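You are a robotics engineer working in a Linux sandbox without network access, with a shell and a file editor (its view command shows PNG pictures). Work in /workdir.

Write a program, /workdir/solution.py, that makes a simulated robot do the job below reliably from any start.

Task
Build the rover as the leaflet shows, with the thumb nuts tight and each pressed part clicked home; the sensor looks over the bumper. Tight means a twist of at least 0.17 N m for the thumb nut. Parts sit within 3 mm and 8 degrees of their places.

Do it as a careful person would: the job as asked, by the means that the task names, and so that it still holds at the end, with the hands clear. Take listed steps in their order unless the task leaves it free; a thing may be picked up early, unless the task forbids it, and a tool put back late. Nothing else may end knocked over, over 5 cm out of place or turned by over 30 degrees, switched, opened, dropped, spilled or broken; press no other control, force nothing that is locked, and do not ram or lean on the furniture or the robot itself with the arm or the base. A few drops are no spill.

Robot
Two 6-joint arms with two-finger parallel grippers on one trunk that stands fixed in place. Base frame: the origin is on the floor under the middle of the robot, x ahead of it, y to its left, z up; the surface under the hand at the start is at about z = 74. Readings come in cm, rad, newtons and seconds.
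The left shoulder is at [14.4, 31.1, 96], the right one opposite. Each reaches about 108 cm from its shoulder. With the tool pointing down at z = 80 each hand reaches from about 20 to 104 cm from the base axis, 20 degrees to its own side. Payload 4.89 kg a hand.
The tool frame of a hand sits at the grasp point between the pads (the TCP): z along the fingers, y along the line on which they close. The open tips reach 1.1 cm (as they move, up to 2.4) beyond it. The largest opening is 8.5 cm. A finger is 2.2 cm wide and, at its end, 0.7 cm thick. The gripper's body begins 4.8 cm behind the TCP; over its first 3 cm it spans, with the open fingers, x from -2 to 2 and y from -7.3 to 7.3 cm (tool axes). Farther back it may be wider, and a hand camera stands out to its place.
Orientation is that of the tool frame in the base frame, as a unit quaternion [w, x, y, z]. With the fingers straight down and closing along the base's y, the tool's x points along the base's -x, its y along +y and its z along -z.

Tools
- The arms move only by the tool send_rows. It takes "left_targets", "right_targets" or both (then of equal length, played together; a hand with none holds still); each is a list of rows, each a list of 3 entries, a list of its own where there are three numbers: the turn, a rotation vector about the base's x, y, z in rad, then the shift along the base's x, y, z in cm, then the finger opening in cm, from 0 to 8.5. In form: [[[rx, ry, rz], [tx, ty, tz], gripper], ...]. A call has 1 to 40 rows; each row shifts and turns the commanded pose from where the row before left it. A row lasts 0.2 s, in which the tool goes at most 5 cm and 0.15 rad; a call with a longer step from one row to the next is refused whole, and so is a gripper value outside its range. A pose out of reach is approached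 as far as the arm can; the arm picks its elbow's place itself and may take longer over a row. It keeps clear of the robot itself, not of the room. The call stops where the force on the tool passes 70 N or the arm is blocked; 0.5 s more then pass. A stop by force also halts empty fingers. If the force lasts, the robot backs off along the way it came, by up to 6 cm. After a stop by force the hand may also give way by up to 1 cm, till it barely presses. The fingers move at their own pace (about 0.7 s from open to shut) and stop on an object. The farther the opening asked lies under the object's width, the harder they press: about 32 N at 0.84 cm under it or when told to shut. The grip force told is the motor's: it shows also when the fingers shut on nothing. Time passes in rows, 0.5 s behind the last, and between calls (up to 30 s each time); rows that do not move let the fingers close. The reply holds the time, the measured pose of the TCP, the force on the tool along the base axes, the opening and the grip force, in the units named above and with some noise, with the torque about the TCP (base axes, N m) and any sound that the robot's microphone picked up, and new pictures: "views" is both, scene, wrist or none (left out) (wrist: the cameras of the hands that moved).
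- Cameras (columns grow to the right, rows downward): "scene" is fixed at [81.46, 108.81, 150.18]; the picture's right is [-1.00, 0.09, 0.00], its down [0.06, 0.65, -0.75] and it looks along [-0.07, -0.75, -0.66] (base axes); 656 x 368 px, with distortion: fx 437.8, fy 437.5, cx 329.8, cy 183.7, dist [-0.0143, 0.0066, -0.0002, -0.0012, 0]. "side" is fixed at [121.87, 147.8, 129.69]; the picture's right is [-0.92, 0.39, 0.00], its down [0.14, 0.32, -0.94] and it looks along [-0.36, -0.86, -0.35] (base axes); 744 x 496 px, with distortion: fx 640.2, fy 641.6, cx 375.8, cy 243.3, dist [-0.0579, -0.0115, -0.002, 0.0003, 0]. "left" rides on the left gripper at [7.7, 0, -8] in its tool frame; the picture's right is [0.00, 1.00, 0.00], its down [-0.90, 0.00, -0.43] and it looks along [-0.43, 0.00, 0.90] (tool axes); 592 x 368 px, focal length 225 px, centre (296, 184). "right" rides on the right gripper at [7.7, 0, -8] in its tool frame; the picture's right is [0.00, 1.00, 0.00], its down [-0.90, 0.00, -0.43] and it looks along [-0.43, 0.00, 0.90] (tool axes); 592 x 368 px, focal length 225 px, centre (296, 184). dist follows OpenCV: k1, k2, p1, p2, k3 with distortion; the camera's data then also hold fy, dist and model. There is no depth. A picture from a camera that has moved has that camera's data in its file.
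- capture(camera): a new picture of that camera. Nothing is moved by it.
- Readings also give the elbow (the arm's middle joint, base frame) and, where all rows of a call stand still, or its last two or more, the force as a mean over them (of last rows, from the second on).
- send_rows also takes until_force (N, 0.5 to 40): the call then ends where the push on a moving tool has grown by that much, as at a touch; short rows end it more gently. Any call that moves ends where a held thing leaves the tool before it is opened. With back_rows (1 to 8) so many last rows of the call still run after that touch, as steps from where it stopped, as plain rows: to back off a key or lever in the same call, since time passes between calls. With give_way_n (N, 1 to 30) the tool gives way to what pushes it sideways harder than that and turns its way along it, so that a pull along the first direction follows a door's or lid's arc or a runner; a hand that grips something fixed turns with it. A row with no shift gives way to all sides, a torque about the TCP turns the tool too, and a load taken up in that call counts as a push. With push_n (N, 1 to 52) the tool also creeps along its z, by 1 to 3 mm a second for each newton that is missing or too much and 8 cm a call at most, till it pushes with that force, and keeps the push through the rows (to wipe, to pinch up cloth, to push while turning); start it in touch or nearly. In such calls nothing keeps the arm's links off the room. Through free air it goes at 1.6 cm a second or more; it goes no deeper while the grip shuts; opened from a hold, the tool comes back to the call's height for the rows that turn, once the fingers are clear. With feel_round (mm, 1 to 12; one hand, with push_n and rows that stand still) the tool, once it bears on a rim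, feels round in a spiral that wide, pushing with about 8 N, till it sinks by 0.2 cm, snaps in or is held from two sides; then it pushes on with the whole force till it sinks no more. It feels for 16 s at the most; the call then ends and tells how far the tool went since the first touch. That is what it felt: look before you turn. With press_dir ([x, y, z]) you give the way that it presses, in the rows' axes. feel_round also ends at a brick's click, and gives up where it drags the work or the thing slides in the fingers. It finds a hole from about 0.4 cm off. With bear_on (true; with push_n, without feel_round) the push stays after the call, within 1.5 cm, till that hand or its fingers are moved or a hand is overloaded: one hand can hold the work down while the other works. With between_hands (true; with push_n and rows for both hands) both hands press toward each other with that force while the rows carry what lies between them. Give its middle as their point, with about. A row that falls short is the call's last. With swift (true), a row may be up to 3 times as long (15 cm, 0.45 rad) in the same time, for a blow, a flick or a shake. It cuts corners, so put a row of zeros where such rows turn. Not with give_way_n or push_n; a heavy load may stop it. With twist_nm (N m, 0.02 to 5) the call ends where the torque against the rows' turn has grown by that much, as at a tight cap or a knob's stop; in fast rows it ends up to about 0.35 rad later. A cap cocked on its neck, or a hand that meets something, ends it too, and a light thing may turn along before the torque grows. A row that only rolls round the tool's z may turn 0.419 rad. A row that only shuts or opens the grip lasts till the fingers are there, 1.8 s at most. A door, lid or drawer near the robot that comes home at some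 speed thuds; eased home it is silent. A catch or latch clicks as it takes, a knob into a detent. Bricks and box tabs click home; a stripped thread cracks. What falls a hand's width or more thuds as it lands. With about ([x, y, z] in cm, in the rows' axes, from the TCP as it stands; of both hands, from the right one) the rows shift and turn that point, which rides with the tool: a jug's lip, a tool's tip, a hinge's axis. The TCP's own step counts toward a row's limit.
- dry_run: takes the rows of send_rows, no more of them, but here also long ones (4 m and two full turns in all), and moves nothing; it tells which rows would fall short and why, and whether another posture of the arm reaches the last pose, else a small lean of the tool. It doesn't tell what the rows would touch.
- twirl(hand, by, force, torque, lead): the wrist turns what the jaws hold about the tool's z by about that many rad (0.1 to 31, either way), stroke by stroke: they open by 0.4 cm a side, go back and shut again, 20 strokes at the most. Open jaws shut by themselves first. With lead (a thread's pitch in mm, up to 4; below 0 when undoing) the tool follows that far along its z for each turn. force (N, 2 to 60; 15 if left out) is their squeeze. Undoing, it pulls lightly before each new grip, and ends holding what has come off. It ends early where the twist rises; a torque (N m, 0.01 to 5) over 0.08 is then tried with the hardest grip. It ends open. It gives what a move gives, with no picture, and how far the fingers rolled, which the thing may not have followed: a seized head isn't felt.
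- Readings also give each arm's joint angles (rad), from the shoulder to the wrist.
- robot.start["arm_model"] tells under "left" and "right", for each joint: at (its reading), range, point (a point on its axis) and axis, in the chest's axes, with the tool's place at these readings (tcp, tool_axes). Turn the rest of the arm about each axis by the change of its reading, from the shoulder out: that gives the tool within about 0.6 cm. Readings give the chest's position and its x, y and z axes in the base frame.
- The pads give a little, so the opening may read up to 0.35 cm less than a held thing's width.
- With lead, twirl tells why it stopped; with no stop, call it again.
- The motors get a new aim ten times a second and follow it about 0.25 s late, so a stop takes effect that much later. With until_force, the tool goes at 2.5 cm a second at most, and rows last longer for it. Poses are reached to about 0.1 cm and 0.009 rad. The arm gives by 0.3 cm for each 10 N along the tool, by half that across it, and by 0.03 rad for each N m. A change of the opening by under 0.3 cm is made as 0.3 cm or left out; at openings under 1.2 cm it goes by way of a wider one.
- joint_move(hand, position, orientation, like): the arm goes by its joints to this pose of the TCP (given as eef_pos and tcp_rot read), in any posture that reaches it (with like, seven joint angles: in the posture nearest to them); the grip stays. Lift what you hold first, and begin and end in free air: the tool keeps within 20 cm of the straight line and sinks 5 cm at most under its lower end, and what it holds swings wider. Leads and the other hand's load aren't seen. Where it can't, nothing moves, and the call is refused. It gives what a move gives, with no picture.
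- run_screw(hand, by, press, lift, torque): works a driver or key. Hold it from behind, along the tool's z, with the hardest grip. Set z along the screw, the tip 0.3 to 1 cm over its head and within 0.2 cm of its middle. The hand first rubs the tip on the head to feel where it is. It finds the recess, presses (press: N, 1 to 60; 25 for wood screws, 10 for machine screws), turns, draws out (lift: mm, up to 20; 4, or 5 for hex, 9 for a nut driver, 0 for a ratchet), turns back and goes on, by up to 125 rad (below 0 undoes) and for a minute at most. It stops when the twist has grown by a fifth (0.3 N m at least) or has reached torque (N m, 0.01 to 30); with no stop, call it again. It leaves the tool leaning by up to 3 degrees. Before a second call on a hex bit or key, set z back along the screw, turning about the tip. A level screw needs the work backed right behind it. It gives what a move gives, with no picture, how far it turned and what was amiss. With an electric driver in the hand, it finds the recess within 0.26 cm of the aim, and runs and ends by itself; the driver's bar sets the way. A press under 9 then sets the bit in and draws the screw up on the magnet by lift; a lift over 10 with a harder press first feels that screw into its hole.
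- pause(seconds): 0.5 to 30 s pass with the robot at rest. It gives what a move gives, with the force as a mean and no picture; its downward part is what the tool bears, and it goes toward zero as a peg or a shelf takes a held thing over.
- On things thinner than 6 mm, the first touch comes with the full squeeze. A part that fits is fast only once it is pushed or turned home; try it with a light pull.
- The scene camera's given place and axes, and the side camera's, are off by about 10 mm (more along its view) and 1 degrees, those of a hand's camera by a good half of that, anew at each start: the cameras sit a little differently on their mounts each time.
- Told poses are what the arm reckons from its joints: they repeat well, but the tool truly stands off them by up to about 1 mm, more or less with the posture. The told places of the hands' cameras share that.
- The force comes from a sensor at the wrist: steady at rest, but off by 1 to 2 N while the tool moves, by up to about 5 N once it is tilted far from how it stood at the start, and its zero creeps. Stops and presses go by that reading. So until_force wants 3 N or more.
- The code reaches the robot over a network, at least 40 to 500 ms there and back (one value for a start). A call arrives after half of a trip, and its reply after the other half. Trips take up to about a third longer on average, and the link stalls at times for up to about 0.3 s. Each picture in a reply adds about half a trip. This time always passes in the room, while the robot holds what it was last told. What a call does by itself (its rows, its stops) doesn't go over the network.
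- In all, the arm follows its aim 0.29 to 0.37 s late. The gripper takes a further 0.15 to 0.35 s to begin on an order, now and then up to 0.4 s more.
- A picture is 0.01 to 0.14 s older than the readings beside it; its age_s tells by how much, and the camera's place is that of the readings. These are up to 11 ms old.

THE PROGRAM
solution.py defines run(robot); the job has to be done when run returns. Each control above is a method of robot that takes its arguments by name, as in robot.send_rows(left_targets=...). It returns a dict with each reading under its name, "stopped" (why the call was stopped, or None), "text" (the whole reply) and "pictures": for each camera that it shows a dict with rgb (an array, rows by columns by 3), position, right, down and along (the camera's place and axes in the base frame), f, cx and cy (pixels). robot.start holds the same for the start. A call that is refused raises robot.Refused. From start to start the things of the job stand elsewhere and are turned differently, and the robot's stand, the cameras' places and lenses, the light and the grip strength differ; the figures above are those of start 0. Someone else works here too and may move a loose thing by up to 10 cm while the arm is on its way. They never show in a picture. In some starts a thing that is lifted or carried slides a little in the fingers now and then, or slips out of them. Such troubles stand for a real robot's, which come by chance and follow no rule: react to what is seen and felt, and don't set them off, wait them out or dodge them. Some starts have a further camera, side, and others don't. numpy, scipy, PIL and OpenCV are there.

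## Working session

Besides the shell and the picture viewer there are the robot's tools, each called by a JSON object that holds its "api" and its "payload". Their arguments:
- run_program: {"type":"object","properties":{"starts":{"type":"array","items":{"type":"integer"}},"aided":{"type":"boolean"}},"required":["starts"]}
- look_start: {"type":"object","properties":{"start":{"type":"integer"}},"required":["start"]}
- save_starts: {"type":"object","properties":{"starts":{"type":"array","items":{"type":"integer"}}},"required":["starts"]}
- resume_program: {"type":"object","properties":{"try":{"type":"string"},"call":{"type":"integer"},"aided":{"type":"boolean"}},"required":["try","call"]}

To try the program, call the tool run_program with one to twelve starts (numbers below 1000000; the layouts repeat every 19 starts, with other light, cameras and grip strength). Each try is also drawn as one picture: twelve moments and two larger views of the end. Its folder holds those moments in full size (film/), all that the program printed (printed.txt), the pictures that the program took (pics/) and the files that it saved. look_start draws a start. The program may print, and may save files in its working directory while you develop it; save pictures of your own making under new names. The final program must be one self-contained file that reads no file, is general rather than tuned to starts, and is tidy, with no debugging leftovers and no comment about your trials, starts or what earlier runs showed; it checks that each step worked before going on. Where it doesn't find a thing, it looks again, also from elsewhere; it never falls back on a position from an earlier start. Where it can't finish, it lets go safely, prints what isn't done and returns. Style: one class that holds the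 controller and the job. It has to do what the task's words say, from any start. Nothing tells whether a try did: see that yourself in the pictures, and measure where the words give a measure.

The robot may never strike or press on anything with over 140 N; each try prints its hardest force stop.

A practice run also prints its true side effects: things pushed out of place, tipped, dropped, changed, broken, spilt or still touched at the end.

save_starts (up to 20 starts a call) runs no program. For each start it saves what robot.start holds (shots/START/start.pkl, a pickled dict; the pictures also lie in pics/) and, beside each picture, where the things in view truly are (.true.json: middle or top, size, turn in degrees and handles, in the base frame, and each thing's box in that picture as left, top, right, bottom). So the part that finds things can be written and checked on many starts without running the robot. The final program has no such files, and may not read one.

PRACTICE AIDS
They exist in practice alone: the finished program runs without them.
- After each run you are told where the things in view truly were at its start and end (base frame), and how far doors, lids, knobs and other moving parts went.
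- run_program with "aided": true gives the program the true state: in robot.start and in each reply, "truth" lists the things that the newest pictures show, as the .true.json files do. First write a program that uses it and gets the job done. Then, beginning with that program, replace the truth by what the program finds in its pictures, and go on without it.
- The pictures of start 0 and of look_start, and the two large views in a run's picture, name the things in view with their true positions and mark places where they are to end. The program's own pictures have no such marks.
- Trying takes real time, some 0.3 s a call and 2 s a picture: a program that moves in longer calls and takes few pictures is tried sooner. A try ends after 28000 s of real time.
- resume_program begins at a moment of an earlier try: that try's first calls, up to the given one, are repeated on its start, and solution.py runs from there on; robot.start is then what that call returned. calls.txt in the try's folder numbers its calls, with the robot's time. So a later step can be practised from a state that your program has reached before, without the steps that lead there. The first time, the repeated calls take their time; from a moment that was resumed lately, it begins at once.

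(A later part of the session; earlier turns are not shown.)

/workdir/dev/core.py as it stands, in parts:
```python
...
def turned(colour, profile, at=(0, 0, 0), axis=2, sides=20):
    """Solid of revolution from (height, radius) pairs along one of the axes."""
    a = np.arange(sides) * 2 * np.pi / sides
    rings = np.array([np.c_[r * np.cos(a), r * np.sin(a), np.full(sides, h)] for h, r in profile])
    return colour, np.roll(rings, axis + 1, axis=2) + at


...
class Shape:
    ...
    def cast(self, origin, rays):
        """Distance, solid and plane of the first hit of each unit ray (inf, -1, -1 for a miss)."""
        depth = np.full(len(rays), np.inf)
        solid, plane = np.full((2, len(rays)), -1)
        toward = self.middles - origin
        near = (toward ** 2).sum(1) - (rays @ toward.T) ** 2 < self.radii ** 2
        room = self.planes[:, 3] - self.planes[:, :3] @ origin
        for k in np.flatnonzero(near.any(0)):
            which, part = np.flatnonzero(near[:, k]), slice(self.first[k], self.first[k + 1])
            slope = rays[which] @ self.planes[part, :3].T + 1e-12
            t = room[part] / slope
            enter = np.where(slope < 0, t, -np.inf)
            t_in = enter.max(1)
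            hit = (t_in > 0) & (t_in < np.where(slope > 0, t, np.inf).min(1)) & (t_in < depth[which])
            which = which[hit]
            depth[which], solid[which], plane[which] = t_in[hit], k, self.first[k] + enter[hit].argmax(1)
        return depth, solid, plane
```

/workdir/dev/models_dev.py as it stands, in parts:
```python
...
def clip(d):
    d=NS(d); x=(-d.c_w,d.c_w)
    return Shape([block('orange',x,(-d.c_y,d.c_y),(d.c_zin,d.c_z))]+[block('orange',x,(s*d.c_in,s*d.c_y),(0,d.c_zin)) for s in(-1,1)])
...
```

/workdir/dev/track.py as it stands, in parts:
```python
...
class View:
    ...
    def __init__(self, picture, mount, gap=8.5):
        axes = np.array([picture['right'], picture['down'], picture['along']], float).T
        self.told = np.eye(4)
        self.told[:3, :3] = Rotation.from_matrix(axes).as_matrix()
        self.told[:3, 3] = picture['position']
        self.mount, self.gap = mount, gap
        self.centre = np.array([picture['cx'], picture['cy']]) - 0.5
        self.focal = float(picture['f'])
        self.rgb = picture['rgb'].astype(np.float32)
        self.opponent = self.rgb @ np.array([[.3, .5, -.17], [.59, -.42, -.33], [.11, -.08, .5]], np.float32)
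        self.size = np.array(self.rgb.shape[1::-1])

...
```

View /tmp/a.png

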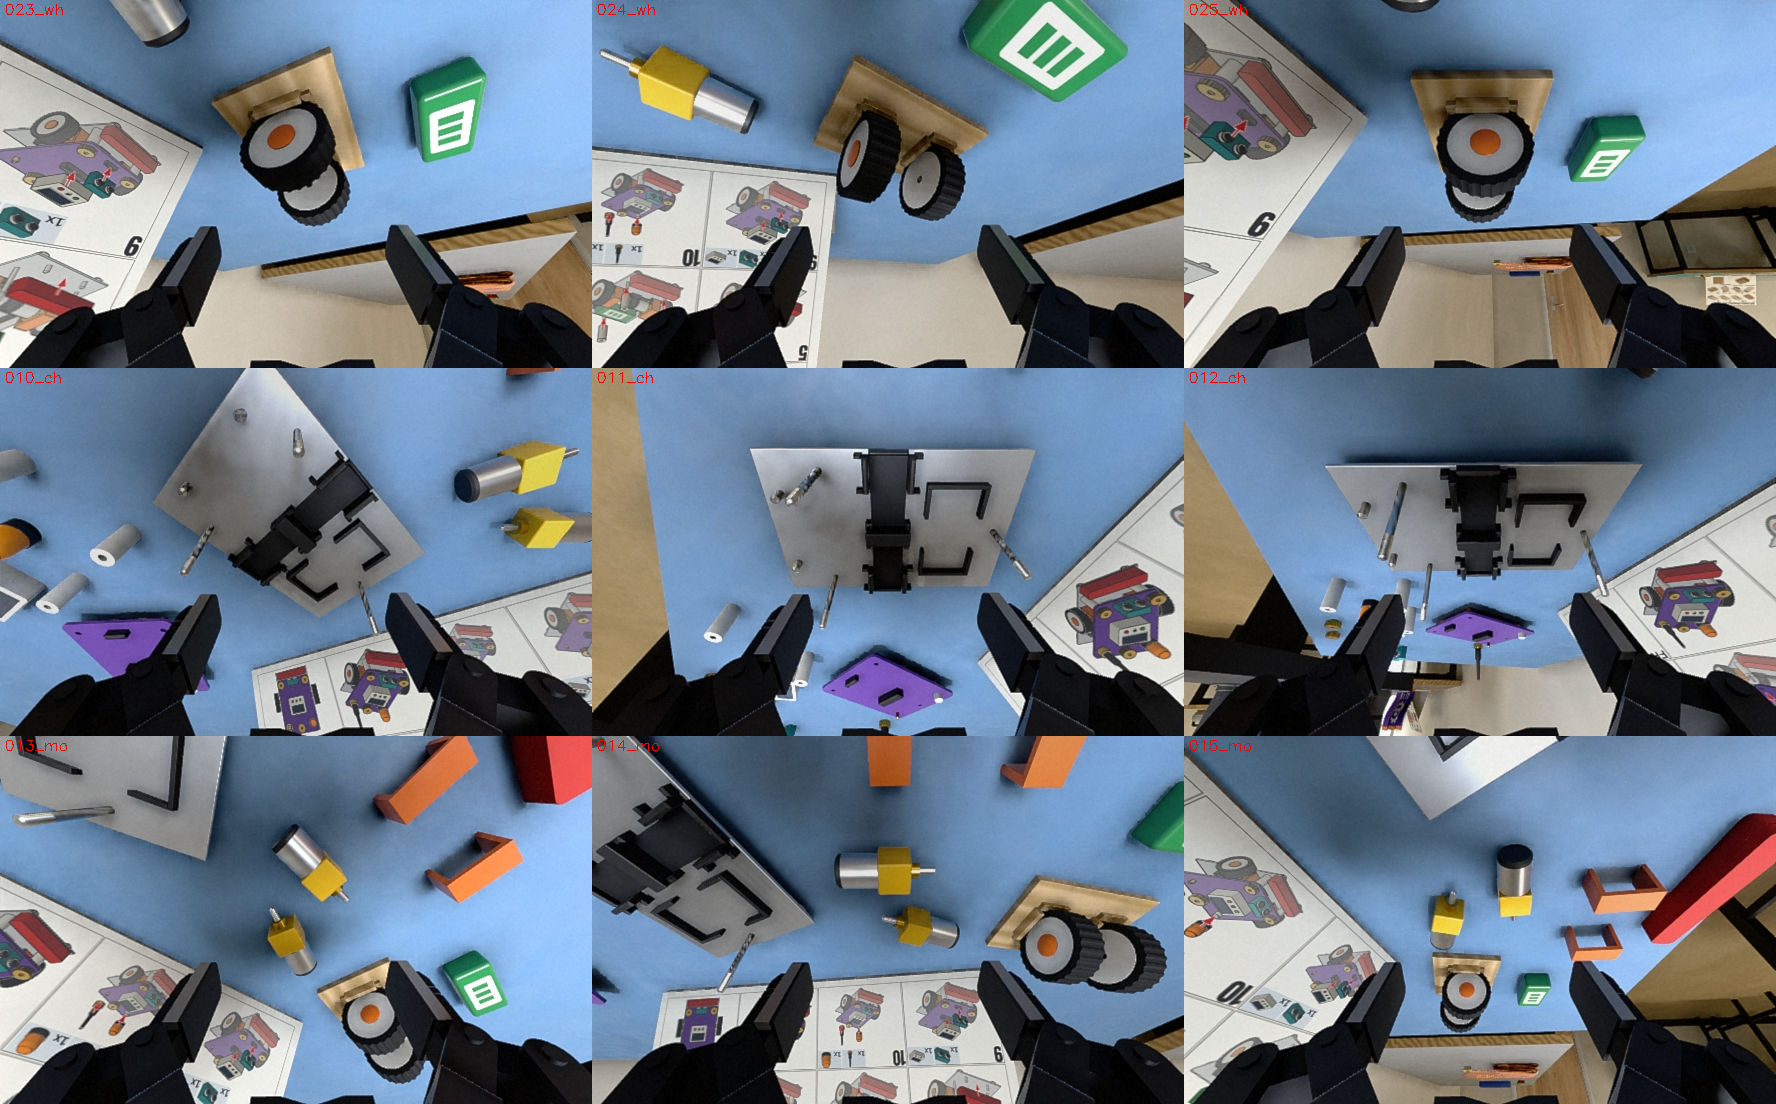

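```bash
mkdir -p /workdir/src && cd /workdir/src && cat > a_geo.py <<'E'
"""Builds the practice rover with the left hand; the right hand backs it while the wheels go on.

Lengths are in cm and angles in rad. Poses are 4 x 4 transforms in the robot's base frame.
Each part is a union of coloured convex solids. That model is matched to the pictures of the
hand camera, first by its colours and then by its edges, and it also serves to plan grips.
"""
from functools import lru_cache
from itertools import product
from types import SimpleNamespace as Record

import cv2
import numpy as np
from scipy.spatial.transform import Rotation

X, Y, Z = np.eye(3)
TURN = 2 * np.pi
TABLE_HEIGHT = 74.0


# ------------------------------------------------------------------------------------ frames

def unit(vector):
    return np.asarray(vector, float) / np.linalg.norm(vector)


def frame(shift=(0, 0, 0), turn=(0, 0, 0)):
    """Transform from a shift and a rotation vector."""
    pose = np.eye(4)
    pose[:3, :3] = Rotation.from_rotvec(np.asarray(turn, float)).as_matrix()
    pose[:3, 3] = shift
    return pose


def upright(x, y, z, yaw=0.0):
    return frame((x, y, z), yaw * Z)


def inverse(pose):
    result = np.eye(4)
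    result[:3, :3] = pose[:3, :3].T
    result[:3, 3] = -pose[:3, 3] @ pose[:3, :3]
    return result


def apply(pose, points):
    return np.asarray(points, float) @ pose[:3, :3].T + pose[:3, 3]


def shifted(pose, shift):
    result = pose.copy()
    result[:3, 3] += shift
    return result


def turn_of(pose):
    return Rotation.from_matrix(pose[:3, :3]).as_rotvec()


def turn_between(a, b):
    """The shortest rotation vector that takes direction a to direction b."""
    axis = np.cross(a, b)
    sine = np.linalg.norm(axis)
    return axis * np.arctan2(sine, np.dot(a, b)) / max(sine, 1e-9)


def distance(a, b):
    return float(np.linalg.norm(a[:3, 3] - b[:3, 3]))


def heading(vector):
    return float(np.arctan2(vector[1], vector[0]))


def along(angle):
    return np.array([np.cos(angle), np.sin(angle), 0.0])


def wrap(angle, period=TURN):
    return (angle + period / 2) % period - period / 2


# ------------------------------------------------------------------------------------ shapes

def outline(width, depth, radius):
    """Corners of a rectangle with rounded corners."""
    points = []
    for k, (sx, sy) in enumerate(((1, 1), (-1, 1), (-1, -1), (1, -1))):
        for a in (k + np.linspace(0, 1, 5 if radius else 1)) * TURN / 4:
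            points.append((sx * (width / 2 - radius) + radius * np.cos(a),
                           sy * (depth / 2 - radius) + radius * np.sin(a)))
    return np.array(points)


def span(limits):
    return (-limits, limits) if np.isscalar(limits) else limits


def block(colour, x, y, z, radius=0.0, bevel=0.0):
    """Box within the limits (one number means plus and minus), with round corners and a bevel."""
    x, y, z = span(x), span(y), span(z)
    rings = []
    for height, inset in [(z[0], 0), (z[1] - bevel, 0)] + [(z[1], bevel)] * (bevel > 0):
        ring = outline(np.ptp(x) - 2 * inset, np.ptp(y) - 2 * inset, radius and radius - inset)
        rings.append(np.c_[ring + [np.mean(x), np.mean(y)], np.full(len(ring), height)])
    return colour, np.array(rings)


def turned(colour, profile, at=(0, 0, 0), axis=2, sides=20):
    """Solid of revolution from (height, radius) pairs along one of the axes."""
    a = np.arange(sides) * TURN / sides
    rings = np.array([np.c_[r * np.cos(a), r * np.sin(a), np.full(sides, h)] for h, r in profile])
    return colour, np.roll(rings, axis + 1, axis=2) + at


def peg(colour, x, y, z, radius, bevel=0.1):
    profile = [(z[0], radius), (z[1] - bevel, radius), (z[1], radius - bevel)]
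    return turned(colour, profile, (x, y, 0), sides=12)


def spot(colour, x, y, z, radius):
    return turned(colour, [(z, radius), (z + 0.004, radius)], (x, y, 0), sides=16)


def moved(pose, solid):
    return solid[0], apply(pose, solid[1])


def make_shape(*solids):
    """Planes (for rays and distances) and edges (for fitting) of a union of convex solids."""
    planes, ends, faces, owner, first = [], [], [], [], [0]
    for index, (_, rings) in enumerate(solids):
        m, n, _ = rings.shape
        after = np.roll(rings, -1, axis=1)
        caps = [np.cross(rings[i] - rings[i, 0], after[i] - rings[i, 0]).sum(0) for i in (0, -1)]
        normal = np.vstack([np.cross(after[1:] - rings[:-1], rings[1:] - after[:-1]).reshape(-1, 3), caps])
        point = np.vstack([rings[:-1].reshape(-1, 3), rings[0, 0], rings[-1, 0]])
        normal /= np.linalg.norm(normal, axis=1, keepdims=True)
        normal *= np.sign((normal * (point - rings.mean((0, 1)))).sum(1))[:, None]
        side = first[-1] + np.arange((m - 1) * n).reshape(m - 1, n)
        stack = np.vstack([np.full(n, side.max() + 1), side, np.full(n, side.max() + 2)])
        planes.append(np.c_[normal, (normal * point).sum(1)])
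        ends += [np.stack([rings, after], 2).reshape(-1, 2, 3),
                 np.stack([rings[:-1], rings[1:]], 2).reshape(-1, 2, 3)]
        faces += [np.c_[stack[:-1].ravel(), stack[1:].ravel()],
                  np.c_[side.ravel(), np.roll(side, 1, axis=1).ravel()]]
        owner += [index] * ((2 * m - 1) * n)
        first.append(first[-1] + len(normal))
    planes, ends, faces = np.vstack(planes), np.vstack(ends), np.vstack(faces)
    middles = np.array([rings.mean((0, 1)) for _, rings in solids])
    radii = [np.linalg.norm(rings - middle, axis=2).max() for (_, rings), middle in zip(solids, middles)]
    low, high = ends.min((0, 1)), ends.max((0, 1))
    return Record(planes=planes, first=first, ends=ends, faces=faces, owner=np.array(owner),
                  sharp=np.prod(planes[faces, :3], axis=1).sum(1) < 0.5,
                  colours=np.array([colour for colour, _ in solids]), middles=middles, radii=np.array(radii),
                  corners=np.array(list(product(*zip(low, high)))), middle=(low + high) / 2,
                  radius=np.linalg.norm(high - low) / 2)


def cast(shape, origin, rays):
    """Distance, solid and plane of the first hit of each unit ray (inf, -1, -1 for a miss)."""
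    depth = np.full(len(rays), np.inf)
    solid, plane = np.full((2, len(rays)), -1)
    toward = shape.middles - origin
    near = (toward ** 2).sum(1) - (rays @ toward.T) ** 2 < shape.radii ** 2
    room = shape.planes[:, 3] - shape.planes[:, :3] @ origin
    for k in np.flatnonzero(near.any(0)):
        which, own = np.flatnonzero(near[:, k]), slice(*shape.first[k:k + 2])
        slope = rays[which] @ shape.planes[own, :3].T + 1e-12
        run = room[own] / slope
        entries = np.where(slope < 0, run, -np.inf)
        entry = entries.max(1)
        hit = (entry > 0) & (entry < np.where(slope > 0, run, np.inf).min(1)) & (entry < depth[which])
        which = which[hit]
        depth[which], solid[which], plane[which] = entry[hit], k, own.start + entries[hit].argmax(1)
    return depth, solid, plane


def room_around(thing, points, enough):
    """How far the nearest of the points keeps from the thing, up to the room that is enough."""
    shape = thing.shape
    points = apply(inverse(thing.pose), points)
    points = points[((points > shape.corners[0] - enough) & (points < shape.corners[-1] + enough)).all(1)]
    if not len(points):
        return enough
    outside = points @ shape.planes[:, :3].T - shape.planes[:, 3]
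    return min(enough, np.maximum.reduceat(outside, shape.first[:-1], axis=1).min())


E
cat > b_parts.py <<'E'
# ------------------------------------------------------------------------------------ the parts

BLUE, BLACK, GREY, YELLOW, ORANGE, RED, GREEN, PURPLE, TEAL, WOOD, BRASS, PAPER = range(12)
SIDES = (-1, 1)
STUDS = ((-4.6, -4.6), (4.6, -4.6), (0.0, 8.2))
DECK_Y = 1.7


def chassis_solids():
    """The origin lies on the table under the axle; the front is toward -y."""
    yield block(GREY, 5.95, (-8.68, 9.37), (1.22, 1.5))
    yield block(BLACK, 5.7, 1.25, (1.5, 1.65))
    yield block(BLACK, 0.52, 1.63, (1.5, 2.85))
    for x, y in STUDS:
        yield peg(GREY, x, y, (1.5, 6.93), 0.23)
    for s in SIDES:
        yield peg(GREY, 3.0 * s, -7.5, (1.5, 2.68), 0.29)
        yield block(BLACK, (5.7 * s, 5.95 * s), 1.25, (1.5, 2.1))
        yield block(BLACK, 1.08, (1.27 * s, 1.63 * s), (1.5, 2.36))
        yield block(BLACK, (3.63 * s, 3.88 * s), (2.63, 6.79), (1.5, 2.28))
        for y in (2.63, 6.54):
            yield block(BLACK, (1.44 * s, 3.63 * s), (y, y + 0.25), (1.5, 2.28))
        for t in SIDES:
            yield block(BLACK, (3.43 * s, 5.65 * s), (1.27 * t, 1.64 * t), (1.5, 2.66))
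            for x in (3.27, 5.49):
                yield block(BLACK, (x * s, (x + 0.26) * s), (1.64 * t, 2.13 * t), (1.5, 2.18))


def rack_solids():
    yield block(WOOD, 5.5, 4.0, (0, 0.6))
    for x, s in product((-2.75, 2.75), SIDES):
        yield block(WOOD, (x + s, x + 1.35 * s), 1.9, (0.6, 1.7))


SHAPES = {
    'chassis': make_shape(*chassis_solids()),
    'motor': make_shape(
        block(YELLOW, (-0.63, 1.52), 1.2, (0, 2.4)),
        *[turned(colour, [(x0, r), (x1, r)], 1.2 * Z, axis=0) for colour, x0, x1, r in (
            (BLACK, -3.4, -3.08, 1.18), (GREY, -3.08, -0.63, 1.2),
            (BRASS, 1.52, 2.17, 0.5), (GREY, 2.17, 3.35, 0.2))]),
    'clip': make_shape(
        block(ORANGE, 0.9, 2.09, (2.73, 3.1)),
        *[block(ORANGE, 0.9, (1.74 * s, 2.09 * s), (0, 2.73)) for s in SIDES]),
    'wheel': make_shape(*[turned(colour, [(x0, r), (x1, r)], axis=0, sides=28) for colour, x0, x1, r in (
        (BLACK, -0.85, 0.85, 2.8), (GREY, -0.86, 0.86, 2.2),
        (ORANGE, 0.86, 0.88, 0.9), (BLACK, -0.87, -0.86, 0.26))]),
    'rack': make_shape(*rack_solids()),
    'bumper': make_shape(block(RED, 5.58, 1.1, (0, 2.2), 0.5)),
    'battery': make_shape(
        block(GREEN, 3.45, 1.67, (0, 2.2), 0.4, 0.2),
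        block(GREY, 2.15, 1.17, (2.2, 2.204)),
        *[block(GREEN, (x - 0.3, x + 0.3), 0.65, (2.204, 2.208)) for x in (-1.1, -0.1, 0.9)]),
    'spacer': make_shape(turned(GREY, [(0, 0.8), (3.6, 0.8)]), spot(BLACK, 0, 0, 3.6, 0.29)),
    'deck': make_shape(
        block(PURPLE, 5.8, 7.8, (0, 0.4), 0.8),
        block(BLACK, 2.0, (-0.3, 0.9), (0.4, 1.47), bevel=0.1),
        block(BLACK, 1.1, (-6.8, -6.2), (0.4, 1.25), bevel=0.1),
        peg(GREY, -4.2, 5.7, (0.4, 1.3), 0.6), peg(BRASS, 4.2, 5.7, (0.4, 1.33), 0.28),
        *[spot(BLACK, x, y - DECK_Y, 0.4, 0.32) for x, y in STUDS]),
    'nut': make_shape(turned(BRASS, [(0, 1.22), (1.2, 1.22)]), spot(BLACK, 0, 0, 1.2, 0.25)),
    'sensor': make_shape(
        block(TEAL, 2.1, 0.8, (0, 2.8), 0.3),
        *[turned(colour, [(y0, r), (y1, r)], (1.15 * s, 0, 1.82), axis=1, sides=16) for s in SIDES
          for colour, y0, y1, r in ((GREY, -1.3, -0.8, 0.75), (BLACK, -1.305, -1.3, 0.59))]),
    'controller': make_shape(
        block(GREY, 2.8, 2.38, (0, 2.08), 0.27), block(BLACK, 2.18, (-0.19, 1.97), (2.08, 2.084)),
        *[spot(colour, x, -1.31, 2.08, 0.37) for colour, x in ((GREEN, -1.4), (BLACK, 0), (RED, 1.4))]),
    'antenna': make_shape(
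        turned(BRASS, [(0, 1.05), (1.04, 1.05)]),
        turned(BLACK, [(1.04, 0.72), (3.26, 0.72), (3.78, 0.43)], sides=16),
        turned(BLACK, [(3.78, 0.43), (7.47, 0.33), (7.6, 0.2)], sides=16)),
    'beacon': make_shape(
        turned(BLACK, [(0, 1.14), (1.0, 1.14)]),
        turned(ORANGE, [(1.0, 1.09), (2.33, 1.09), (3.07, 0.88), (3.3, 0.3)])),
    'leaflet': make_shape(moved(frame(turn=-0.47 * X), block(PAPER, 20.5, (0, 0.3), (0, 30.0)))),
}


def make_thing(kind, pose):
    return Record(kind=kind, shape=SHAPES[kind], pose=pose)


def finger_tip(gap):
    """How far the finger tips reach beyond the TCP at this opening."""
    return np.sqrt(5.61 ** 2 - (gap / 2 - 0.6) ** 2) - 3.16


def finger_solids(gap):
    half, tip = gap / 2, finger_tip(gap)
    root = tip - 3.75
    for s in SIDES:
        yield block(BLACK, 1.1, (half * s, (half + 0.7) * s), (root, tip))
        yield block(BLACK, 0.75, ((half + 0.7) * s, (half + 1.25) * s), (root, tip - 0.8))
        yield BLACK, np.array([block(BLACK, x, (inner * s, outer * s), (z, z))[1][0] for x, inner, outer, z in (
            (1.75, half, half + 1.7, root), (1.75, half * 0.9, half + 3.2, root - 1.4))])
        yield BLACK, np.array([block(BLACK, x, (inner * s, outer * s), (z, z))[1][0] for x, inner, outer, z in (
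            (1.9, half * 0.9, half + 3.2, root - 1.4), (1.9, 0.5, 6 + 0.16 * gap, -8.5))])


@lru_cache(maxsize=None)
def finger_shape(gap):
    return make_shape(*finger_solids(gap), block(BLACK, 2.0, 4.0, (-9.5, -4.8)))


E
cat > c_vision.py <<'E'
# ------------------------------------------------------------------------------------ pictures

LENS = frame((7.7, 0, -8))
LENS[:3, :3] = np.array([[0, 1, 0], [-0.9018, 0, -0.4322], [-0.4322, 0, 0.9018]]).T
TABLE_RGB = np.array([115, 152, 195])


def balanced(rgb):
    """The picture scaled so that the table top has its usual colour."""
    hue, saturation, value = cv2.split(cv2.cvtColor(rgb[::4, ::4], cv2.COLOR_RGB2HSV))
    table = (hue > 95) & (hue < 118) & (saturation > 50) & (value > 70)
    gain = TABLE_RGB / np.median(rgb[::4, ::4][table], axis=0) if table.sum() > 200 else 1
    return (rgb * gain).astype(np.float32)


def make_view(picture, mount, gap):
    """A hand camera's picture; mount corrects its told frame (shift, turn) and focal length."""
    told = frame(picture['position'])
    axes = np.array([picture['right'], picture['down'], picture['along']], float).T
    told[:3, :3] = Rotation.from_matrix(axes).as_matrix()
    rgb = balanced(np.ascontiguousarray(picture['rgb']))
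    tool = told @ inverse(LENS)
    view = Record(told=told, tool=tool, told_focal=float(picture['f']), size=np.array(rgb.shape[1::-1]),
                  centre=np.array([picture['cx'], picture['cy']]) - 0.5, rgb=rgb, tints=tints_of(rgb),
                  opponent=rgb @ np.array([[.3, .5, -.17], [.59, -.42, -.33], [.11, -.08, .5]], np.float32),
                  fingers=Record(kind='fingers', shape=finger_shape(round(gap, 1)), pose=tool))
    return remount(view, mount)


def remount(view, mount):
    view.pose = view.told @ frame(mount[:3], mount[3:6])
    view.focal = view.told_focal * (1 + mount[6])
    return view


def project(view, points):
    seen = apply(inverse(view.pose), points)
    return seen[..., :2] / np.maximum(seen[..., 2:], 0.1) * view.focal + view.centre


def rays_of(view, pixels):
    rays = np.c_[(pixels - view.centre) / view.focal, np.ones(len(pixels))]
    return (rays / np.linalg.norm(rays, axis=1, keepdims=True)) @ view.pose[:3, :3].T


def at_height(view, pixels, z):
    rays, eye = rays_of(view, pixels), view.pose[:3, 3]
    return eye + rays * (z - eye[2]) / np.minimum(rays[:, 2:], -1e-3)


def within(view, pixels, margin):
    return ((pixels > margin) & (pixels < view.size - 1 - margin)).all(-1)


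def trace(view, pixels, things):
    """What the rays of the pixels meet first: its distance, index, solid, colour and normal."""
    rays, eye, n = rays_of(view, pixels), view.pose[:3, 3], len(pixels)
    met = Record(depth=np.full(n, np.inf), index=np.full(n, -1), solid=np.full(n, -1),
                 colour=np.full(n, BLUE), normal=np.zeros((n, 3)))
    for k, thing in enumerate(things):
        shape, axes = thing.shape, thing.pose[:3, :3]
        toward = apply(thing.pose, shape.middle) - eye
        near = np.flatnonzero(toward @ toward - (rays @ toward) ** 2 < shape.radius ** 2)
        if len(near):
            depth, solid, plane = cast(shape, (eye - thing.pose[:3, 3]) @ axes, rays[near] @ axes)
            hit = depth < met.depth[near]
            near, solid = near[hit], solid[hit]
            met.depth[near], met.index[near], met.solid[near] = depth[hit], k, solid
            met.colour[near], met.normal[near] = shape.colours[solid], shape.planes[plane[hit], :3] @ axes.T
    return met


def tint(view, colours, pixels):
    """How well (0 to 1) the pixels agree with the colours."""
    u, v = np.moveaxis(np.clip(np.rint(pixels), 0, view.size - 1).astype(int), -1, 0)
    return view.tints[v, u, colours] / 255


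# ------------------------------------------------------------------------------------ fitting by edges

def expected_edges(view, thing, others):
    """Points on the edges of the thing that the view should show, with their normals."""
    shape = thing.shape
    eye = apply(inverse(thing.pose), view.pose[:3, 3])
    facing = (shape.planes[:, :3] @ eye > shape.planes[:, 3])[shape.faces]
    rim = facing[:, 0] != facing[:, 1]
    edge = np.flatnonzero(rim | (facing.all(1) & shape.sharp))
    ends = project(view, apply(thing.pose, shape.ends[edge]))
    length = np.linalg.norm(ends[:, 1] - ends[:, 0], axis=1) + 1e-6
    run = np.cumsum(np.minimum(length, 700))
    marks = np.arange(0, run[-1], 2.5)
    k = np.searchsorted(run, marks)
    edge, share = edge[k], (run[k] - marks) / np.minimum(length[k], 700)
    points = apply(thing.pose, shape.ends[edge, 1] + share[:, None] * (shape.ends[edge, 0] - shape.ends[edge, 1]))
    pixels = project(view, points)
    normal = (ends[k, 1] - ends[k, 0])[:, ::-1] * [1, -1] / length[k, None]
    middle = project(view, apply(thing.pose, shape.middles[shape.owner[edge]]))
    normal *= np.where(((pixels - middle) * normal).sum(1) < 0, -1, 1)[:, None]
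    things = [thing, view.fingers] + [other for other in others if other is not thing]
    inner, outer = (trace(view, pixels + 0.6 * s * normal, things) for s in SIDES)
    inner_own, outer_own = ((met.index == 0) & (met.solid == shape.owner[edge]) for met in (inner, outer))
    behind = outer.depth > np.linalg.norm(points - view.pose[:3, 3], axis=1) - 0.15
    alike = inner.colour == outer.colour
    keep = (within(view, pixels, 4) & inner_own & np.where(rim[edge], behind, outer_own)
            & ~(alike & ((inner.normal * outer.normal).sum(1) > 0.6)))
    return Record(view=view, points=points[keep], pixels=pixels[keep], normal=normal[keep],
                  inner=inner.colour[keep], outer=outer.colour[keep], trust=np.where(alike[keep], 0.35, 1.0))


def search_edges(edges, reach):
    """Rate each half pixel along the normals as the place of the edge."""
    steps = np.arange(-reach - 2, reach + 2.1, 0.5)
    normal = edges.normal[:, None]
    line = edges.pixels[:, None] + steps[:, None] * normal
    profile = sum(cv2.remap(edges.view.opponent, (line + k * normal[..., ::-1] * [1, -1]).astype(np.float32), None,
                            cv2.INTER_LINEAR, borderMode=cv2.BORDER_REPLICATE) for k in (-1, 0, 1)) / 6
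    step = np.linalg.norm(profile[:, 3:-1] + profile[:, 4:] - profile[:, 1:-3] - profile[:, :-4], axis=2)
    before, here, after = step[:, :-2], step[:, 1:-1], step[:, 2:]
    peak = (here > before) & (here >= after)
    strongest = cv2.dilate(here, np.ones((1, 11), np.uint8))
    line = line[:, 3:-3]
    colours = ((0.25 + 0.75 * tint(edges.view, edges.inner[:, None], line - 2 * normal))
               * (0.5 + 0.5 * tint(edges.view, edges.outer[:, None], line + 2 * normal)))
    edges.place = steps[3:-3] + peak * 0.25 * (after - before) / np.maximum(2 * here - before - after, 1e-3)
    edges.score = peak * colours * here ** 2 / (here ** 2 + 12 ** 2) * (here / (strongest + 1e-3)) ** 0.7


def edge_gradient(edges, origin):
    """Shift of the points along their normals for a step in the frame origin (6) or of the mount (7)."""
    view = edges.view
    seen = apply(inverse(view.pose), edges.points)
    slant = (edges.normal * seen[:, :2]).sum(1) / seen[:, 2]
    by_camera = np.c_[edges.normal, -slant] * view.focal / seen[:, 2:]
    by_thing = by_camera @ view.pose[:3, :3].T @ origin[:3, :3]
    return np.c_[by_thing, np.cross(apply(inverse(origin), edges.points), by_thing),
                 -by_camera, -np.cross(seen, by_camera), slant * view.focal]


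def fit(thing, views, others, freedom, blur=(3, 1.5, 0.8), origin=None, mount=None):
    """Move the thing till its edges lie on those in the views; gives the share of them that do.

    freedom is how far it is likely to be off along and about the axes of origin (its own frame
    if left out), and blur how far in pixels in each round. A mount that is given is fitted too.
    """
    origin = thing.pose if origin is None else origin
    relative, total, share = inverse(origin) @ thing.pose, np.zeros(13), 0.0
    mount_freedom = [0] * 7 if mount is None else [0.7] * 3 + [0.02] * 3 + [0.005]
    stiffness = 1 / (np.r_[freedom, mount_freedom] + 1e-6) ** 2
    for sigma in blur:
        found = [edges for edges in (expected_edges(view, thing, others) for view in views) if len(edges.points)]
        if not found:
            return 0.0
        for edges in found:
            search_edges(edges, max(2, round(2.5 * sigma)))
        place, score, trust = (np.concatenate([getattr(edges, name) for edges in found])
                               for name in ('place', 'score', 'trust'))
        gradient = np.vstack([edge_gradient(edges, origin) for edges in found])
        step, rows = np.zeros(13), np.arange(len(place))
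        for _ in range(5):
            gaps = place - (gradient @ step)[:, None]
            weights = score * np.exp(-0.5 * (gaps / sigma) ** 2)
            best = weights.argmax(1)
            weight = weights[rows, best] * trust
            step += np.linalg.solve(gradient.T @ (gradient * weight[:, None]) + np.diag(stiffness),
                                    gradient.T @ (weight * gaps[rows, best]) - stiffness * (total + step))
        total += step
        origin = origin @ frame(step[:3], step[3:6])
        thing.pose, share = origin @ relative, weight.sum() / trust.sum()
        if mount is not None:
            mount += step[6:]
            for view in views:
                remount(view, mount)
    return share


E
cat > /workdir/dev/lib.py <<'E'
import glob,pickle,sys,time,json,os
def src(*names): return ''.join(open(f).read() for n in names for f in sorted(glob.glob(f'/workdir/src/{n}*.py')))
exec(compile(src(*os.environ.get('PARTS','a b c d e').split()),'src','exec'))
np.set_printoptions(precision=3,suppress=True,linewidth=170)
def load(run,pat='*'): return [pickle.load(open(f,'rb')) for f in sorted(glob.glob(f'/workdir/runs/{run}/snap{pat}.pkl'))]
def overlay(view,things,others=(),box=None,sc=3,gamma=.75):
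    es=[e for e in (expected_edges(view,t,list(things)+list(others)) for t in things) if len(e.points)]
    if box is None: box=(0,0,*view.size)
    elif isinstance(box,int):
        p=es[0].pixels; lo=np.maximum(p.min(0)-box,0).astype(int); hi=(p.max(0)+box).astype(int); box=(*lo,*hi)
    im=np.clip(view.rgb[box[1]:box[3],box[0]:box[2],::-1],0,255); im=(255*(im/255)**gamma).astype(np.uint8)
    if sc>20: sc=sc/max(im.shape[:2])
    im=cv2.resize(im,None,fx=sc,fy=sc,interpolation=cv2.INTER_CUBIC)
    for e in es:
        search_edges(e,2); w=(e.score*np.exp(-.5*(e.place/.8)**2)).max(1)
        for p,k in zip(e.pixels,w):
            cv2.circle(im,tuple((((p-box[:2]+.5)*sc-.5)*16).astype(int)),14,(0,255,0) if k>.2 else (0,0,255),-1,cv2.LINE_AA,4)
    return im
def tile(ims,cols,path='/tmp/a.png'):
    h=max(i.shape[0] for i in ims); w=max(i.shape[1] for i in ims)
    ims=[cv2.copyMakeBorder(i,0,h-i.shape[0],0,w-i.shape[1],0) for i in ims]
    while len(ims)%cols: ims.append(np.zeros_like(ims[0]))
    cv2.imwrite(path,np.vstack([np.hstack(ims[i:i+cols]) for i in range(0,len(ims),cols)]))
KIND={'rover chassis':'chassis','gear motor':'motor','rover battery':'battery','spacer':'spacer','rover deck':'deck','motor clip':'clip','rover wheel':'wheel','bumper':'bumper','thumb nut':'nut'}
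def true_things(truth):
    out=[]
    for t in truth:
        k=KIND[t['name']]; x,y,z=t['centre']; yaw=np.radians(t['yaw']); z0=t['foot_top_z'][0]
        T=upright(x,y,z0,yaw)
        if k=='chassis': T=T@frame((0,-.35,0))
        if k=='wheel': T=upright(x,y,z,yaw+np.pi/2)
        out.append(make_thing(k,T))
    return out
E
cd /workdir && cat > dev/c1.py <<'E'
from lib import *
import lib
lib.tints_of=lambda rgb: np.full(rgb.shape[:2]+(12,),255,np.uint8)
FLAT=np.array([1,1,0,0,0,.3])
res={}
for k in range(1,13):
    P=load(f'005_start{k}'); mount=np.zeros(7); V=[make_view(p,mount,8.5) for p in P]
    tr=pickle.load(open(f'/workdir/shots/{k}/start.pkl','rb'))
    truth=json.load(open(f'/workdir/shots/{k}/pics/'+[f for f in os.listdir(f'/workdir/shots/{k}/pics') if 'scene.true' in f][0]))['things']
    seen={}
    for p in P:
        for t in p['truth']: seen[(t['name'],tuple(t['centre']))]=t
    T=true_things(seen.values()); ch=[t for t in T if t.kind=='chassis'][0]; c0=ch.pose.copy()
    t0=time.time()
    fit(ch,V[2:6],[],[.01,.01,0,0,0,.01],(6,4,3),mount=mount)
    s=fit(ch,V[2:6],[],FLAT,(3,2,1.5,1,.8),mount=mount)
    for v in V: remount(v,mount)
    print(k,len(T),round(s,2),mount,(ch.pose-c0)[:3,3],round(time.time()-t0,1))
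    res[k]=(mount,[(t.kind,t.pose) for t in T])
pickle.dump(res,open('/workdir/dev/c1.pkl','wb'))
E
cd dev && python3 c1.py
```

```text
1 16 0.77 [-0.124  0.222  0.455  0.002  0.006 -0.002 -0.014] [ 0.025  0.022 -0.   ] 0.7
2 16 0.74 [ 0.185 -0.001  0.129  0.008 -0.001  0.005 -0.01 ] [ 0.042 -0.034  0.   ] 0.5
3 16 0.74 [-0.134  0.376 -0.879 -0.004 -0.01   0.008 -0.005] [0.047 0.037 0.   ] 0.5
4 16 0.75 [-0.071 -0.367 -0.495  0.007 -0.005 -0.002 -0.013] [ 0.01  -0.002  0.   ] 0.5
5 16 0.81 [-0.257  0.135 -0.076 -0.008  0.002 -0.009 -0.009] [ 0.011 -0.051 -0.   ] 0.5
6 16 0.76 [ 0.085 -0.093  0.914 -0.007 -0.006  0.013  0.004] [-0.003  0.069  0.   ] 0.5
7 16 0.72 [ 0.879  0.085 -0.52   0.005 -0.003 -0.006 -0.01 ] [-0.049 -0.076 -0.   ] 0.6
8 16 0.8 [-0.006  0.064  0.827  0.007 -0.003 -0.004 -0.007] [ 0.004 -0.032  0.   ] 0.5
9 16 0.79 [ 0.388  0.21   0.76   0.002  0.002  0.006 -0.005] [0.041 0.065 0.   ] 0.5
10 16 0.74 [-0.114  0.174  1.018  0.005  0.008 -0.003 -0.013] [-0.059 -0.057 -0.   ] 0.6
11 16 0.74 [-0.59   0.17   0.138 -0.008 -0.007  0.018 -0.004] [0.028 0.073 0.   ] 0.6
12 16 0.78 [ 0.355 -0.678 -0.374 -0.006 -0.007  0.012 -0.006] [0.007 0.009 0.   ] 0.7
```

```bash
cd /workdir && sed -i 's/\[0.02\] \* 3 + \[0.005\]/[0.02] * 3 + [0.01]/' src/c_vision.py && cat > dev/c2.py <<'E'
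from lib import *
import lib
lib.tints_of=lambda rgb: np.full(rgb.shape[:2]+(12,),255,np.uint8)
FLAT=np.array([1,1,0,0,0,.3])
res=pickle.load(open('c1.pkl','rb')); data={}
for k in range(1,13):
    P=load(f'005_start{k}'); mount=res[k][0].copy(); V=[make_view(p,mount,8.5) for p in P]
    T=[make_thing(*a) for a in res[k][1]]; ch=[t for t in T if t.kind=='chassis'][0]
    c=make_thing('chassis',ch.pose); m2=mount.copy()
    s=fit(c,V[2:6],[],[1,1,1,0,0,.3],(1.5,1,.8,.8),mount=m2)
    s=fit(ch,V[2:6],[],FLAT,(1,.8),mount=mount)
    out=[]
    for t in T:
        if t.kind=='chassis': continue
        best=None
        for flip in ((0,np.pi) if t.kind in('motor','wheel') else (0,)):
            u=make_thing(t.kind,t.pose@frame(turn=flip*Z))
            s=fit(u,V[6:],[o for o in T if o is not t],FLAT*.2 if t.kind!='wheel' else [.2,.2,.2,0,0,.05],(1.5,.8))
            if best is None or s>best[0]: best=(s,u)
        out.append(f'{t.kind[:3]} {best[0]:.2f} {distance(t.pose,best[1].pose):.2f}'); t.pose=best[1].pose
    print(k,'z',c.pose[2,3].round(3),(m2-mount)[:3],'|'.join(out))
    res[k]=(mount,[(t.kind,t.pose) for t in T])
    for v in V:
        px=np.mgrid[0:592:2,0:368:2].reshape(2,-1).T
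        m=trace(v,px.astype(float),T+[v.fingers]); lab=(m.index*100+m.colour).reshape(296,184).astype(np.float32)
        ok=(cv2.erode(lab,np.ones((3,3)))==cv2.dilate(lab,np.ones((3,3)))).ravel()
        for i,t in enumerate(T):
            for c in set(t.shape.colours):
                sel=ok&(m.index==i)&(m.colour==c)
                data.setdefault((t.kind,int(c)),[]).append(v.rgb[px[sel,1],px[sel,0]])
pickle.dump(res,open('c2.pkl','wb'))
for key,l in sorted(data.items()):
    a=np.vstack(l)
    if len(a)<20: continue
    h=cv2.cvtColor(a[None]/255,cv2.COLOR_RGB2HSV)[0]; h[:,0]=(h[:,0]+30)%360-30
    print(key,len(a),*[np.percentile(h[:,i],[2,10,50,90,98]).round(2 if i else 0) for i in range(3)])
E
cd dev && python3 c2.py
```

```text
1 z 73.901 [ 0.056 -0.128 -0.059] mot 0.45 0.25|mot 0.43 0.13|bat 0.56 0.07|spa 0.41 0.22|spa 0.45 0.28|spa 0.41 0.25|dec 0.44 0.18|cli 0.50 0.20|whe 0.56 0.49|cli 0.68 0.15|whe 0.56 0.52|bum 0.50 0.13|nut 0.42 0.12|nut 0.51 0.12|nut 0.50 0.25
2 z 74.012 [-0.005  0.015  0.001] mot 0.65 0.14|mot 0.53 0.23|bat 0.67 0.08|spa 0.73 0.05|spa 0.65 0.02|spa 0.64 0.04|dec 0.56 0.15|cli 0.70 0.09|whe 0.72 0.17|cli 0.73 0.07|whe 0.73 0.12|bum 0.81 0.07|nut 0.58 0.10|nut 0.68 0.03|nut 0.64 0.15
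3 z 74.097 [-0.082  0.128  0.065] mot 0.48 0.12|mot 0.48 0.38|bat 0.59 0.20|spa 0.36 0.16|spa 0.41 0.28|spa 0.43 0.15|dec 0.46 0.10|cli 0.57 0.20|whe 0.73 0.40|cli 0.57 0.28|whe 0.70 0.40|bum 0.57 0.23|nut 0.47 0.09|nut 0.55 0.07|nut 0.49 0.17
4 z 74.008 [-0.006  0.007  0.01 ] mot 0.54 0.08|mot 0.48 0.19|bat 0.59 0.22|spa 0.57 0.04|spa 0.44 0.16|spa 0.47 0.13|dec 0.53 0.05|cli 0.58 0.12|whe 0.78 0.25|cli 0.70 0.20|whe 0.70 0.18|bum 0.67 0.20|nut 0.50 0.01|nut 0.52 0.15|nut 0.64 0.14
5 z 73.973 [ 0.018 -0.037 -0.016] mot 0.62 0.21|mot 0.61 0.14|bat 0.70 0.21|spa 0.49 0.12|spa 0.41 0.14|spa 0.42 0.11|dec 0.52 0.12|cli 0.70 0.10|whe 0.73 0.29|cli 0.73 0.07|whe 0.78 0.37|bum 0.81 0.19|nut 0.53 0.19|nut 0.58 0.09|nut 0.50 0.25
6 z 74.114 [-0.053  0.143  0.109] mot 0.65 0.13|mot 0.65 0.13|bat 0.69 0.21|spa 0.72 0.03|spa 0.63 0.06|spa 0.76 0.03|dec 0.66 0.09|cli 0.72 0.16|whe 0.81 0.21|cli 0.75 0.09|whe 0.77 0.24|bum 0.77 0.15|nut 0.66 0.04|nut 0.61 0.02|nut 0.62 0.05
7 z 73.944 [ 0.013 -0.068 -0.029] mot 0.63 0.06|mot 0.57 0.17|bat 0.74 0.09|spa 0.62 0.12|spa 0.59 0.07|spa 0.55 0.05|dec 0.56 0.16|cli 0.80 0.11|whe 0.70 0.14|cli 0.77 0.07|whe 0.71 0.11|bum 0.78 0.10|nut 0.53 0.16|nut 0.55 0.13|nut 0.47 0.39
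8 z 74.059 [-0.025  0.072  0.025] mot 0.67 0.15|mot 0.59 0.13|bat 0.71 0.16|spa 0.79 0.02|spa 0.79 0.01|spa 0.71 0.03|dec 0.65 0.04|cli 0.81 0.05|whe 0.78 0.26|cli 0.77 0.08|whe 0.78 0.21|bum 0.91 0.03|nut 0.65 0.08|nut 0.74 0.06|nut 0.69 0.04
9 z 74.004 [-0.001  0.007  0.   ] mot 0.64 0.07|mot 0.61 0.03|bat 0.71 0.16|spa 0.65 0.09|spa 0.63 0.12|spa 0.68 0.08|dec 0.64 0.11|cli 0.74 0.08|whe 0.74 0.14|cli 0.78 0.12|whe 0.75 0.19|bum 0.84 0.13|nut 0.65 0.07|nut 0.59 0.07|nut 0.63 0.12
10 z 73.971 [ 0.012 -0.033 -0.008] mot 0.49 0.10|mot 0.47 0.15|bat 0.59 0.22|spa 0.55 0.16|spa 0.43 0.17|spa 0.47 0.11|dec 0.48 0.02|cli 0.52 0.18|whe 0.65 0.31|cli 0.75 0.10|whe 0.60 0.31|bum 0.61 0.16|nut 0.48 0.08|nut 0.57 0.11|nut 0.45 0.09
11 z 74.093 [-0.042  0.12   0.074] mot 0.40 0.11|mot 0.44 0.26|bat 0.49 0.22|spa 0.37 0.26|spa 0.43 0.29|spa 0.30 0.20|dec 0.45 0.14|cli 0.76 0.24|whe 0.65 0.48|cli 0.53 0.15|whe 0.68 0.41|bum 0.49 0.23|nut 0.43 0.14|nut 0.51 0.18|nut 0.49 0.05
12 z 74.024 [0.005 0.023 0.029] mot 0.62 0.12|mot 0.57 0.18|bat 0.63 0.24|spa 0.53 0.20|spa 0.47 0.22|spa 0.42 0.22|dec 0.47 0.07|cli 0.65 0.21|whe 0.78 0.34|cli 0.58 0.21|whe 0.74 0.32|bum 0.82 0.08|nut 0.51 0.12|nut 0.57 0.13|nut 0.52 0.03
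('battery', 2) 395 [-19.  10. 135. 211. 237.] [0.01 0.02 0.06 0.14 0.16] [0.84 0.87 0.98 1.17 1.24]
('battery', 6) 7603 [139. 142. 151. 168. 188.] [0.34 0.48 0.68 0.85 0.91] [0.21 0.27 0.44 0.7  0.82]
('bumper', 5) 28028 [-8. -3.  0.  2.  2.] [0.54 0.59 0.66 0.86 0.92] [0.24 0.35 0.88 0.97 1.1 ]
('chassis', 1) 73139 [ -2.  49. 217. 242. 291.] [0.02 0.06 0.17 0.36 0.85] [0.01 0.03 0.14 0.28 0.34]
('chassis', 2) 315346 [-10.  28. 216. 238. 293.] [0.01 0.02 0.06 0.12 0.16] [0.3  0.46 0.63 0.94 1.07]
('clip', 4) 26405 [-5. 12. 24. 28. 31.] [0.35 0.5  0.7  0.84 0.9 ] [0.22 0.42 0.89 1.08 1.15]
('deck', 1) 6423 [130. 213. 234. 260. 279.] [0.03 0.06 0.14 0.76 1.  ] [0.03 0.06 0.25 0.33 0.39]
('deck', 2) 1721 [-21.   7. 199. 285. 319.] [0.01 0.01 0.04 0.09 0.4 ] [0.37 0.44 0.75 0.97 1.07]
('deck', 7) 200345 [257. 260. 262. 266. 268.] [0.42 0.48 0.54 0.58 0.66] [0.39 0.49 0.67 0.75 0.81]
('deck', 10) 57 [-13.  -8.  20. 304. 311.] [0.33 0.46 0.69 0.8  0.9 ] [0.21 0.23 0.28 0.67 0.89]
('motor', 1) 2307 [211. 214. 219. 229. 244.] [0.09 0.22 0.6  0.79 1.  ] [0.05 0.07 0.12 0.25 0.37]
('motor', 2) 10927 [-15.  14. 210. 253. 308.] [0.01 0.02 0.06 0.22 0.41] [0.34 0.45 0.61 1.01 1.17]
('motor', 3) 17479 [43. 45. 47. 55. 61.] [0.46 0.6  0.82 0.91 0.96] [0.35 0.52 0.85 1.04 1.09]
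('motor', 10) 333 [36. 39. 44. 55. 89.] [0.11 0.28 0.73 0.96 1.  ] [0.24 0.28 0.52 0.96 1.13]
('nut', 10) 8583 [ 23.  42.  45.  96. 206.] [0.04 0.23 0.69 0.86 0.93] [0.2  0.25 0.55 0.96 1.07]
('spacer', 1) 46 [ 24.  39. 157. 210. 264.] [0.01 0.02 0.05 0.2  0.28] [0.08 0.13 0.29 0.82 0.86]
('spacer', 2) 18149 [ -6.  25. 213. 231. 293.] [0.01 0.01 0.07 0.25 0.39] [0.31 0.4  0.53 0.9  1.05]
('wheel', 1) 9111 [ 12. 203. 223. 250. 283.] [0.03 0.05 0.14 0.35 0.57] [0.03 0.05 0.18 0.27 0.31]
('wheel', 2) 7976 [-11.  27. 205. 237. 307.] [0.   0.01 0.03 0.11 0.15] [0.38 0.47 0.6  0.72 0.79]
('wheel', 4) 798 [19. 21. 24. 25. 26.] [0.76 0.79 0.84 0.89 0.91] [0.42 0.5  0.63 0.77 0.84]
```

```bash
cd /workdir && cat > dev/c3.py <<'E'
from lib import *
import lib
lib.tints_of=lambda rgb: np.full(rgb.shape[:2]+(12,),255,np.uint8)
from scipy.optimize import least_squares
res=pickle.load(open('c2.pkl','rb'))
def proj(view,pts,m):
    s=apply(inverse(view.told@frame(m[:3],m[3:6])),pts); q=s[:,:2]/s[:,2:]
    r2=(q**2).sum(1,keepdims=True)
    return q*(1+m[7]*r2+m[11]*r2*r2)*view.told_focal*(1+m[6])*[1,1+m[10]]+view.centre+m[8:10]*100
for k in map(int,sys.argv[1:]):
    P=load(f'005_start{k}'); mount=res[k][0].copy(); V=[make_view(p,mount,8.5) for p in P]
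    print([round(p['age_s'],2) for p in P],[round(distance(v.tool,frame(p['pose_left'][0])),2) for v,p in zip(V,P)])
    T=[make_thing(*a) for a in res[k][1]]; T0=[t.pose.copy() for t in T]
    E=[]
    for i,t in enumerate(T):
        for j,v in enumerate(V):
            e=expected_edges(v,t,T)
            if len(e.points)>5:
                search_edges(e,7); e.i=i; e.j=j; e.local=apply(inverse(t.pose),e.points); E.append(e)
    for name,free in(('base',range(7)),('+k1',range(8)),('all',range(12))):
        free=list(free); n=len(free)
        def shift(x):
            m=np.zeros(12); m[free]=x[:n]
            return np.concatenate([((proj(V[e.j],apply(T0[e.i]@upright(*x[n+3*e.i:n+3*e.i+2],0,x[n+3*e.i+2]),e.local),m)-e.pixels)*e.normal).sum(1) for e in E])
        x=np.r_[mount,np.zeros(n-7+3*len(T))]
        place=np.vstack([e.place for e in E]); score=np.vstack([e.score*e.trust[:,None] for e in E]); s0=shift(x)
        J=np.array([(shift(x+1e-4*d)-s0)/1e-4 for d in np.eye(len(x))]).T; dx=np.zeros(len(x))
        for sig in (2.5,2.5,1.5,1.5,1,1,1,.7,.7,.7):
            g=place-(s0+J@dx)[:,None]; w=score*np.exp(-.5*(g/sig)**2); b=w.argmax(1); r=np.arange(len(b)); g=g[r,b]; w=w[r,b]
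            dx+=np.linalg.solve(J.T@(J*w[:,None])+np.eye(len(x))*1e-1,J.T@(w*g))
        idx=np.concatenate([np.full(len(e.points),e.j) for e in E])
        print(k,name,'w',w.mean().round(3),'rms',np.sqrt((w*g*g).sum()/w.sum()).round(3),(x+dx)[:n].round(4),np.array([w[idx==j].mean() for j in range(11)]).round(2))
E
cd dev && python3 c3.py 1 3 8 11
```

```text
[0.03, 0.05, 0.05, 0.05, 0.03, 0.04, 0.04, 0.03, 0.05, 0.04, 0.03] [0.08, 0.07, 0.08, 0.03, 0.03, 0.07, 0.03, 0.1, 0.05, 0.05, 0.04]
1 base w 0.548 rms 0.397 [ 0.009  0.141  0.252 -0.002 -0.003  0.008 -0.001] [0.48 0.62 0.57 0.61 0.47 0.53 0.61 0.6  0.58 0.53 0.4 ]
1 +k1 w 0.549 rms 0.396 [ 0.01   0.144  0.249 -0.001 -0.003  0.008 -0.001  0.   ] [0.48 0.62 0.58 0.61 0.47 0.53 0.61 0.6  0.58 0.53 0.41]
1 all w 0.552 rms 0.393 [ 0.029  0.172  0.244 -0.002 -0.002  0.008 -0.001  0.001  0.004  0.003 -0.003 -0.001] [0.48 0.63 0.58 0.61 0.48 0.54 0.6  0.59 0.58 0.53 0.41]
[0.04, 0.04, 0.03, 0.04, 0.02, 0.04, 0.03, 0.04, 0.04, 0.04, 0.03] [0.07, 0.05, 0.07, 0.09, 0.06, 0.06, 0.1, 0.04, 0.05, 0.05, 0.08]
3 base w 0.554 rms 0.395 [-0.24   0.386 -0.946 -0.003 -0.003 -0.002  0.   ] [0.56 0.59 0.54 0.59 0.5  0.52 0.58 0.57 0.57 0.54 0.56]
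3 +k1 w 0.554 rms 0.393 [-0.243  0.392 -0.953 -0.003 -0.003 -0.002  0.     0.001] [0.56 0.59 0.54 0.59 0.51 0.52 0.58 0.57 0.57 0.54 0.56]
3 all w 0.554 rms 0.392 [-0.235  0.383 -0.93  -0.002 -0.003 -0.002 -0.001  0.     0.001 -0.004  0.     0.   ] [0.56 0.59 0.54 0.59 0.51 0.52 0.59 0.57 0.57 0.54 0.56]
[0.02, 0.04, 0.03, 0.01, 0.04, 0.03, 0.04, 0.02, 0.04, 0.03, 0.03] [0.09, 0.06, 0.06, 0.04, 0.05, 0.04, 0.09, 0.08, 0.04, 0.06, 0.07]
8 base w 0.609 rms 0.352 [ 0.037  0.055  0.752  0.007 -0.005 -0.003 -0.001] [0.63 0.64 0.6  0.63 0.56 0.56 0.63 0.66 0.62 0.61 0.61]
8 +k1 w 0.609 rms 0.351 [ 0.037  0.058  0.751  0.007 -0.005 -0.003 -0.001  0.001] [0.63 0.64 0.6  0.63 0.56 0.56 0.63 0.66 0.62 0.61 0.61]
8 all w 0.614 rms 0.347 [ 0.032  0.105  0.697  0.004 -0.005 -0.003  0.002  0.    -0.001  0.011 -0.003 -0.   ] [0.62 0.66 0.6  0.63 0.56 0.57 0.63 0.67 0.62 0.61 0.61]
[0.04, 0.03, 0.03, 0.04, 0.03, 0.04, 0.02, 0.04, 0.03, 0.04, 0.02] [0.08, 0.07, 0.07, 0.06, 0.02, 0.08, 0.03, 0.04, 0.08, 0.08, 0.06]
11 base w 0.538 rms 0.41 [-0.667  0.17   0.087 -0.008 -0.001  0.007  0.002] [0.57 0.58 0.49 0.53 0.51 0.49 0.55 0.6  0.56 0.55 0.55]
11 +k1 w 0.539 rms 0.41 [-0.669  0.173  0.083 -0.008 -0.001  0.007  0.002  0.   ] [0.57 0.58 0.49 0.53 0.51 0.49 0.55 0.6  0.56 0.54 0.55]
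11 all w 0.541 rms 0.406 [-0.65   0.208  0.028 -0.01  -0.     0.007  0.004  0.     0.003  0.009 -0.002 -0.   ] [0.57 0.57 0.5  0.54 0.51 0.49 0.55 0.61 0.56 0.55 0.55]
```

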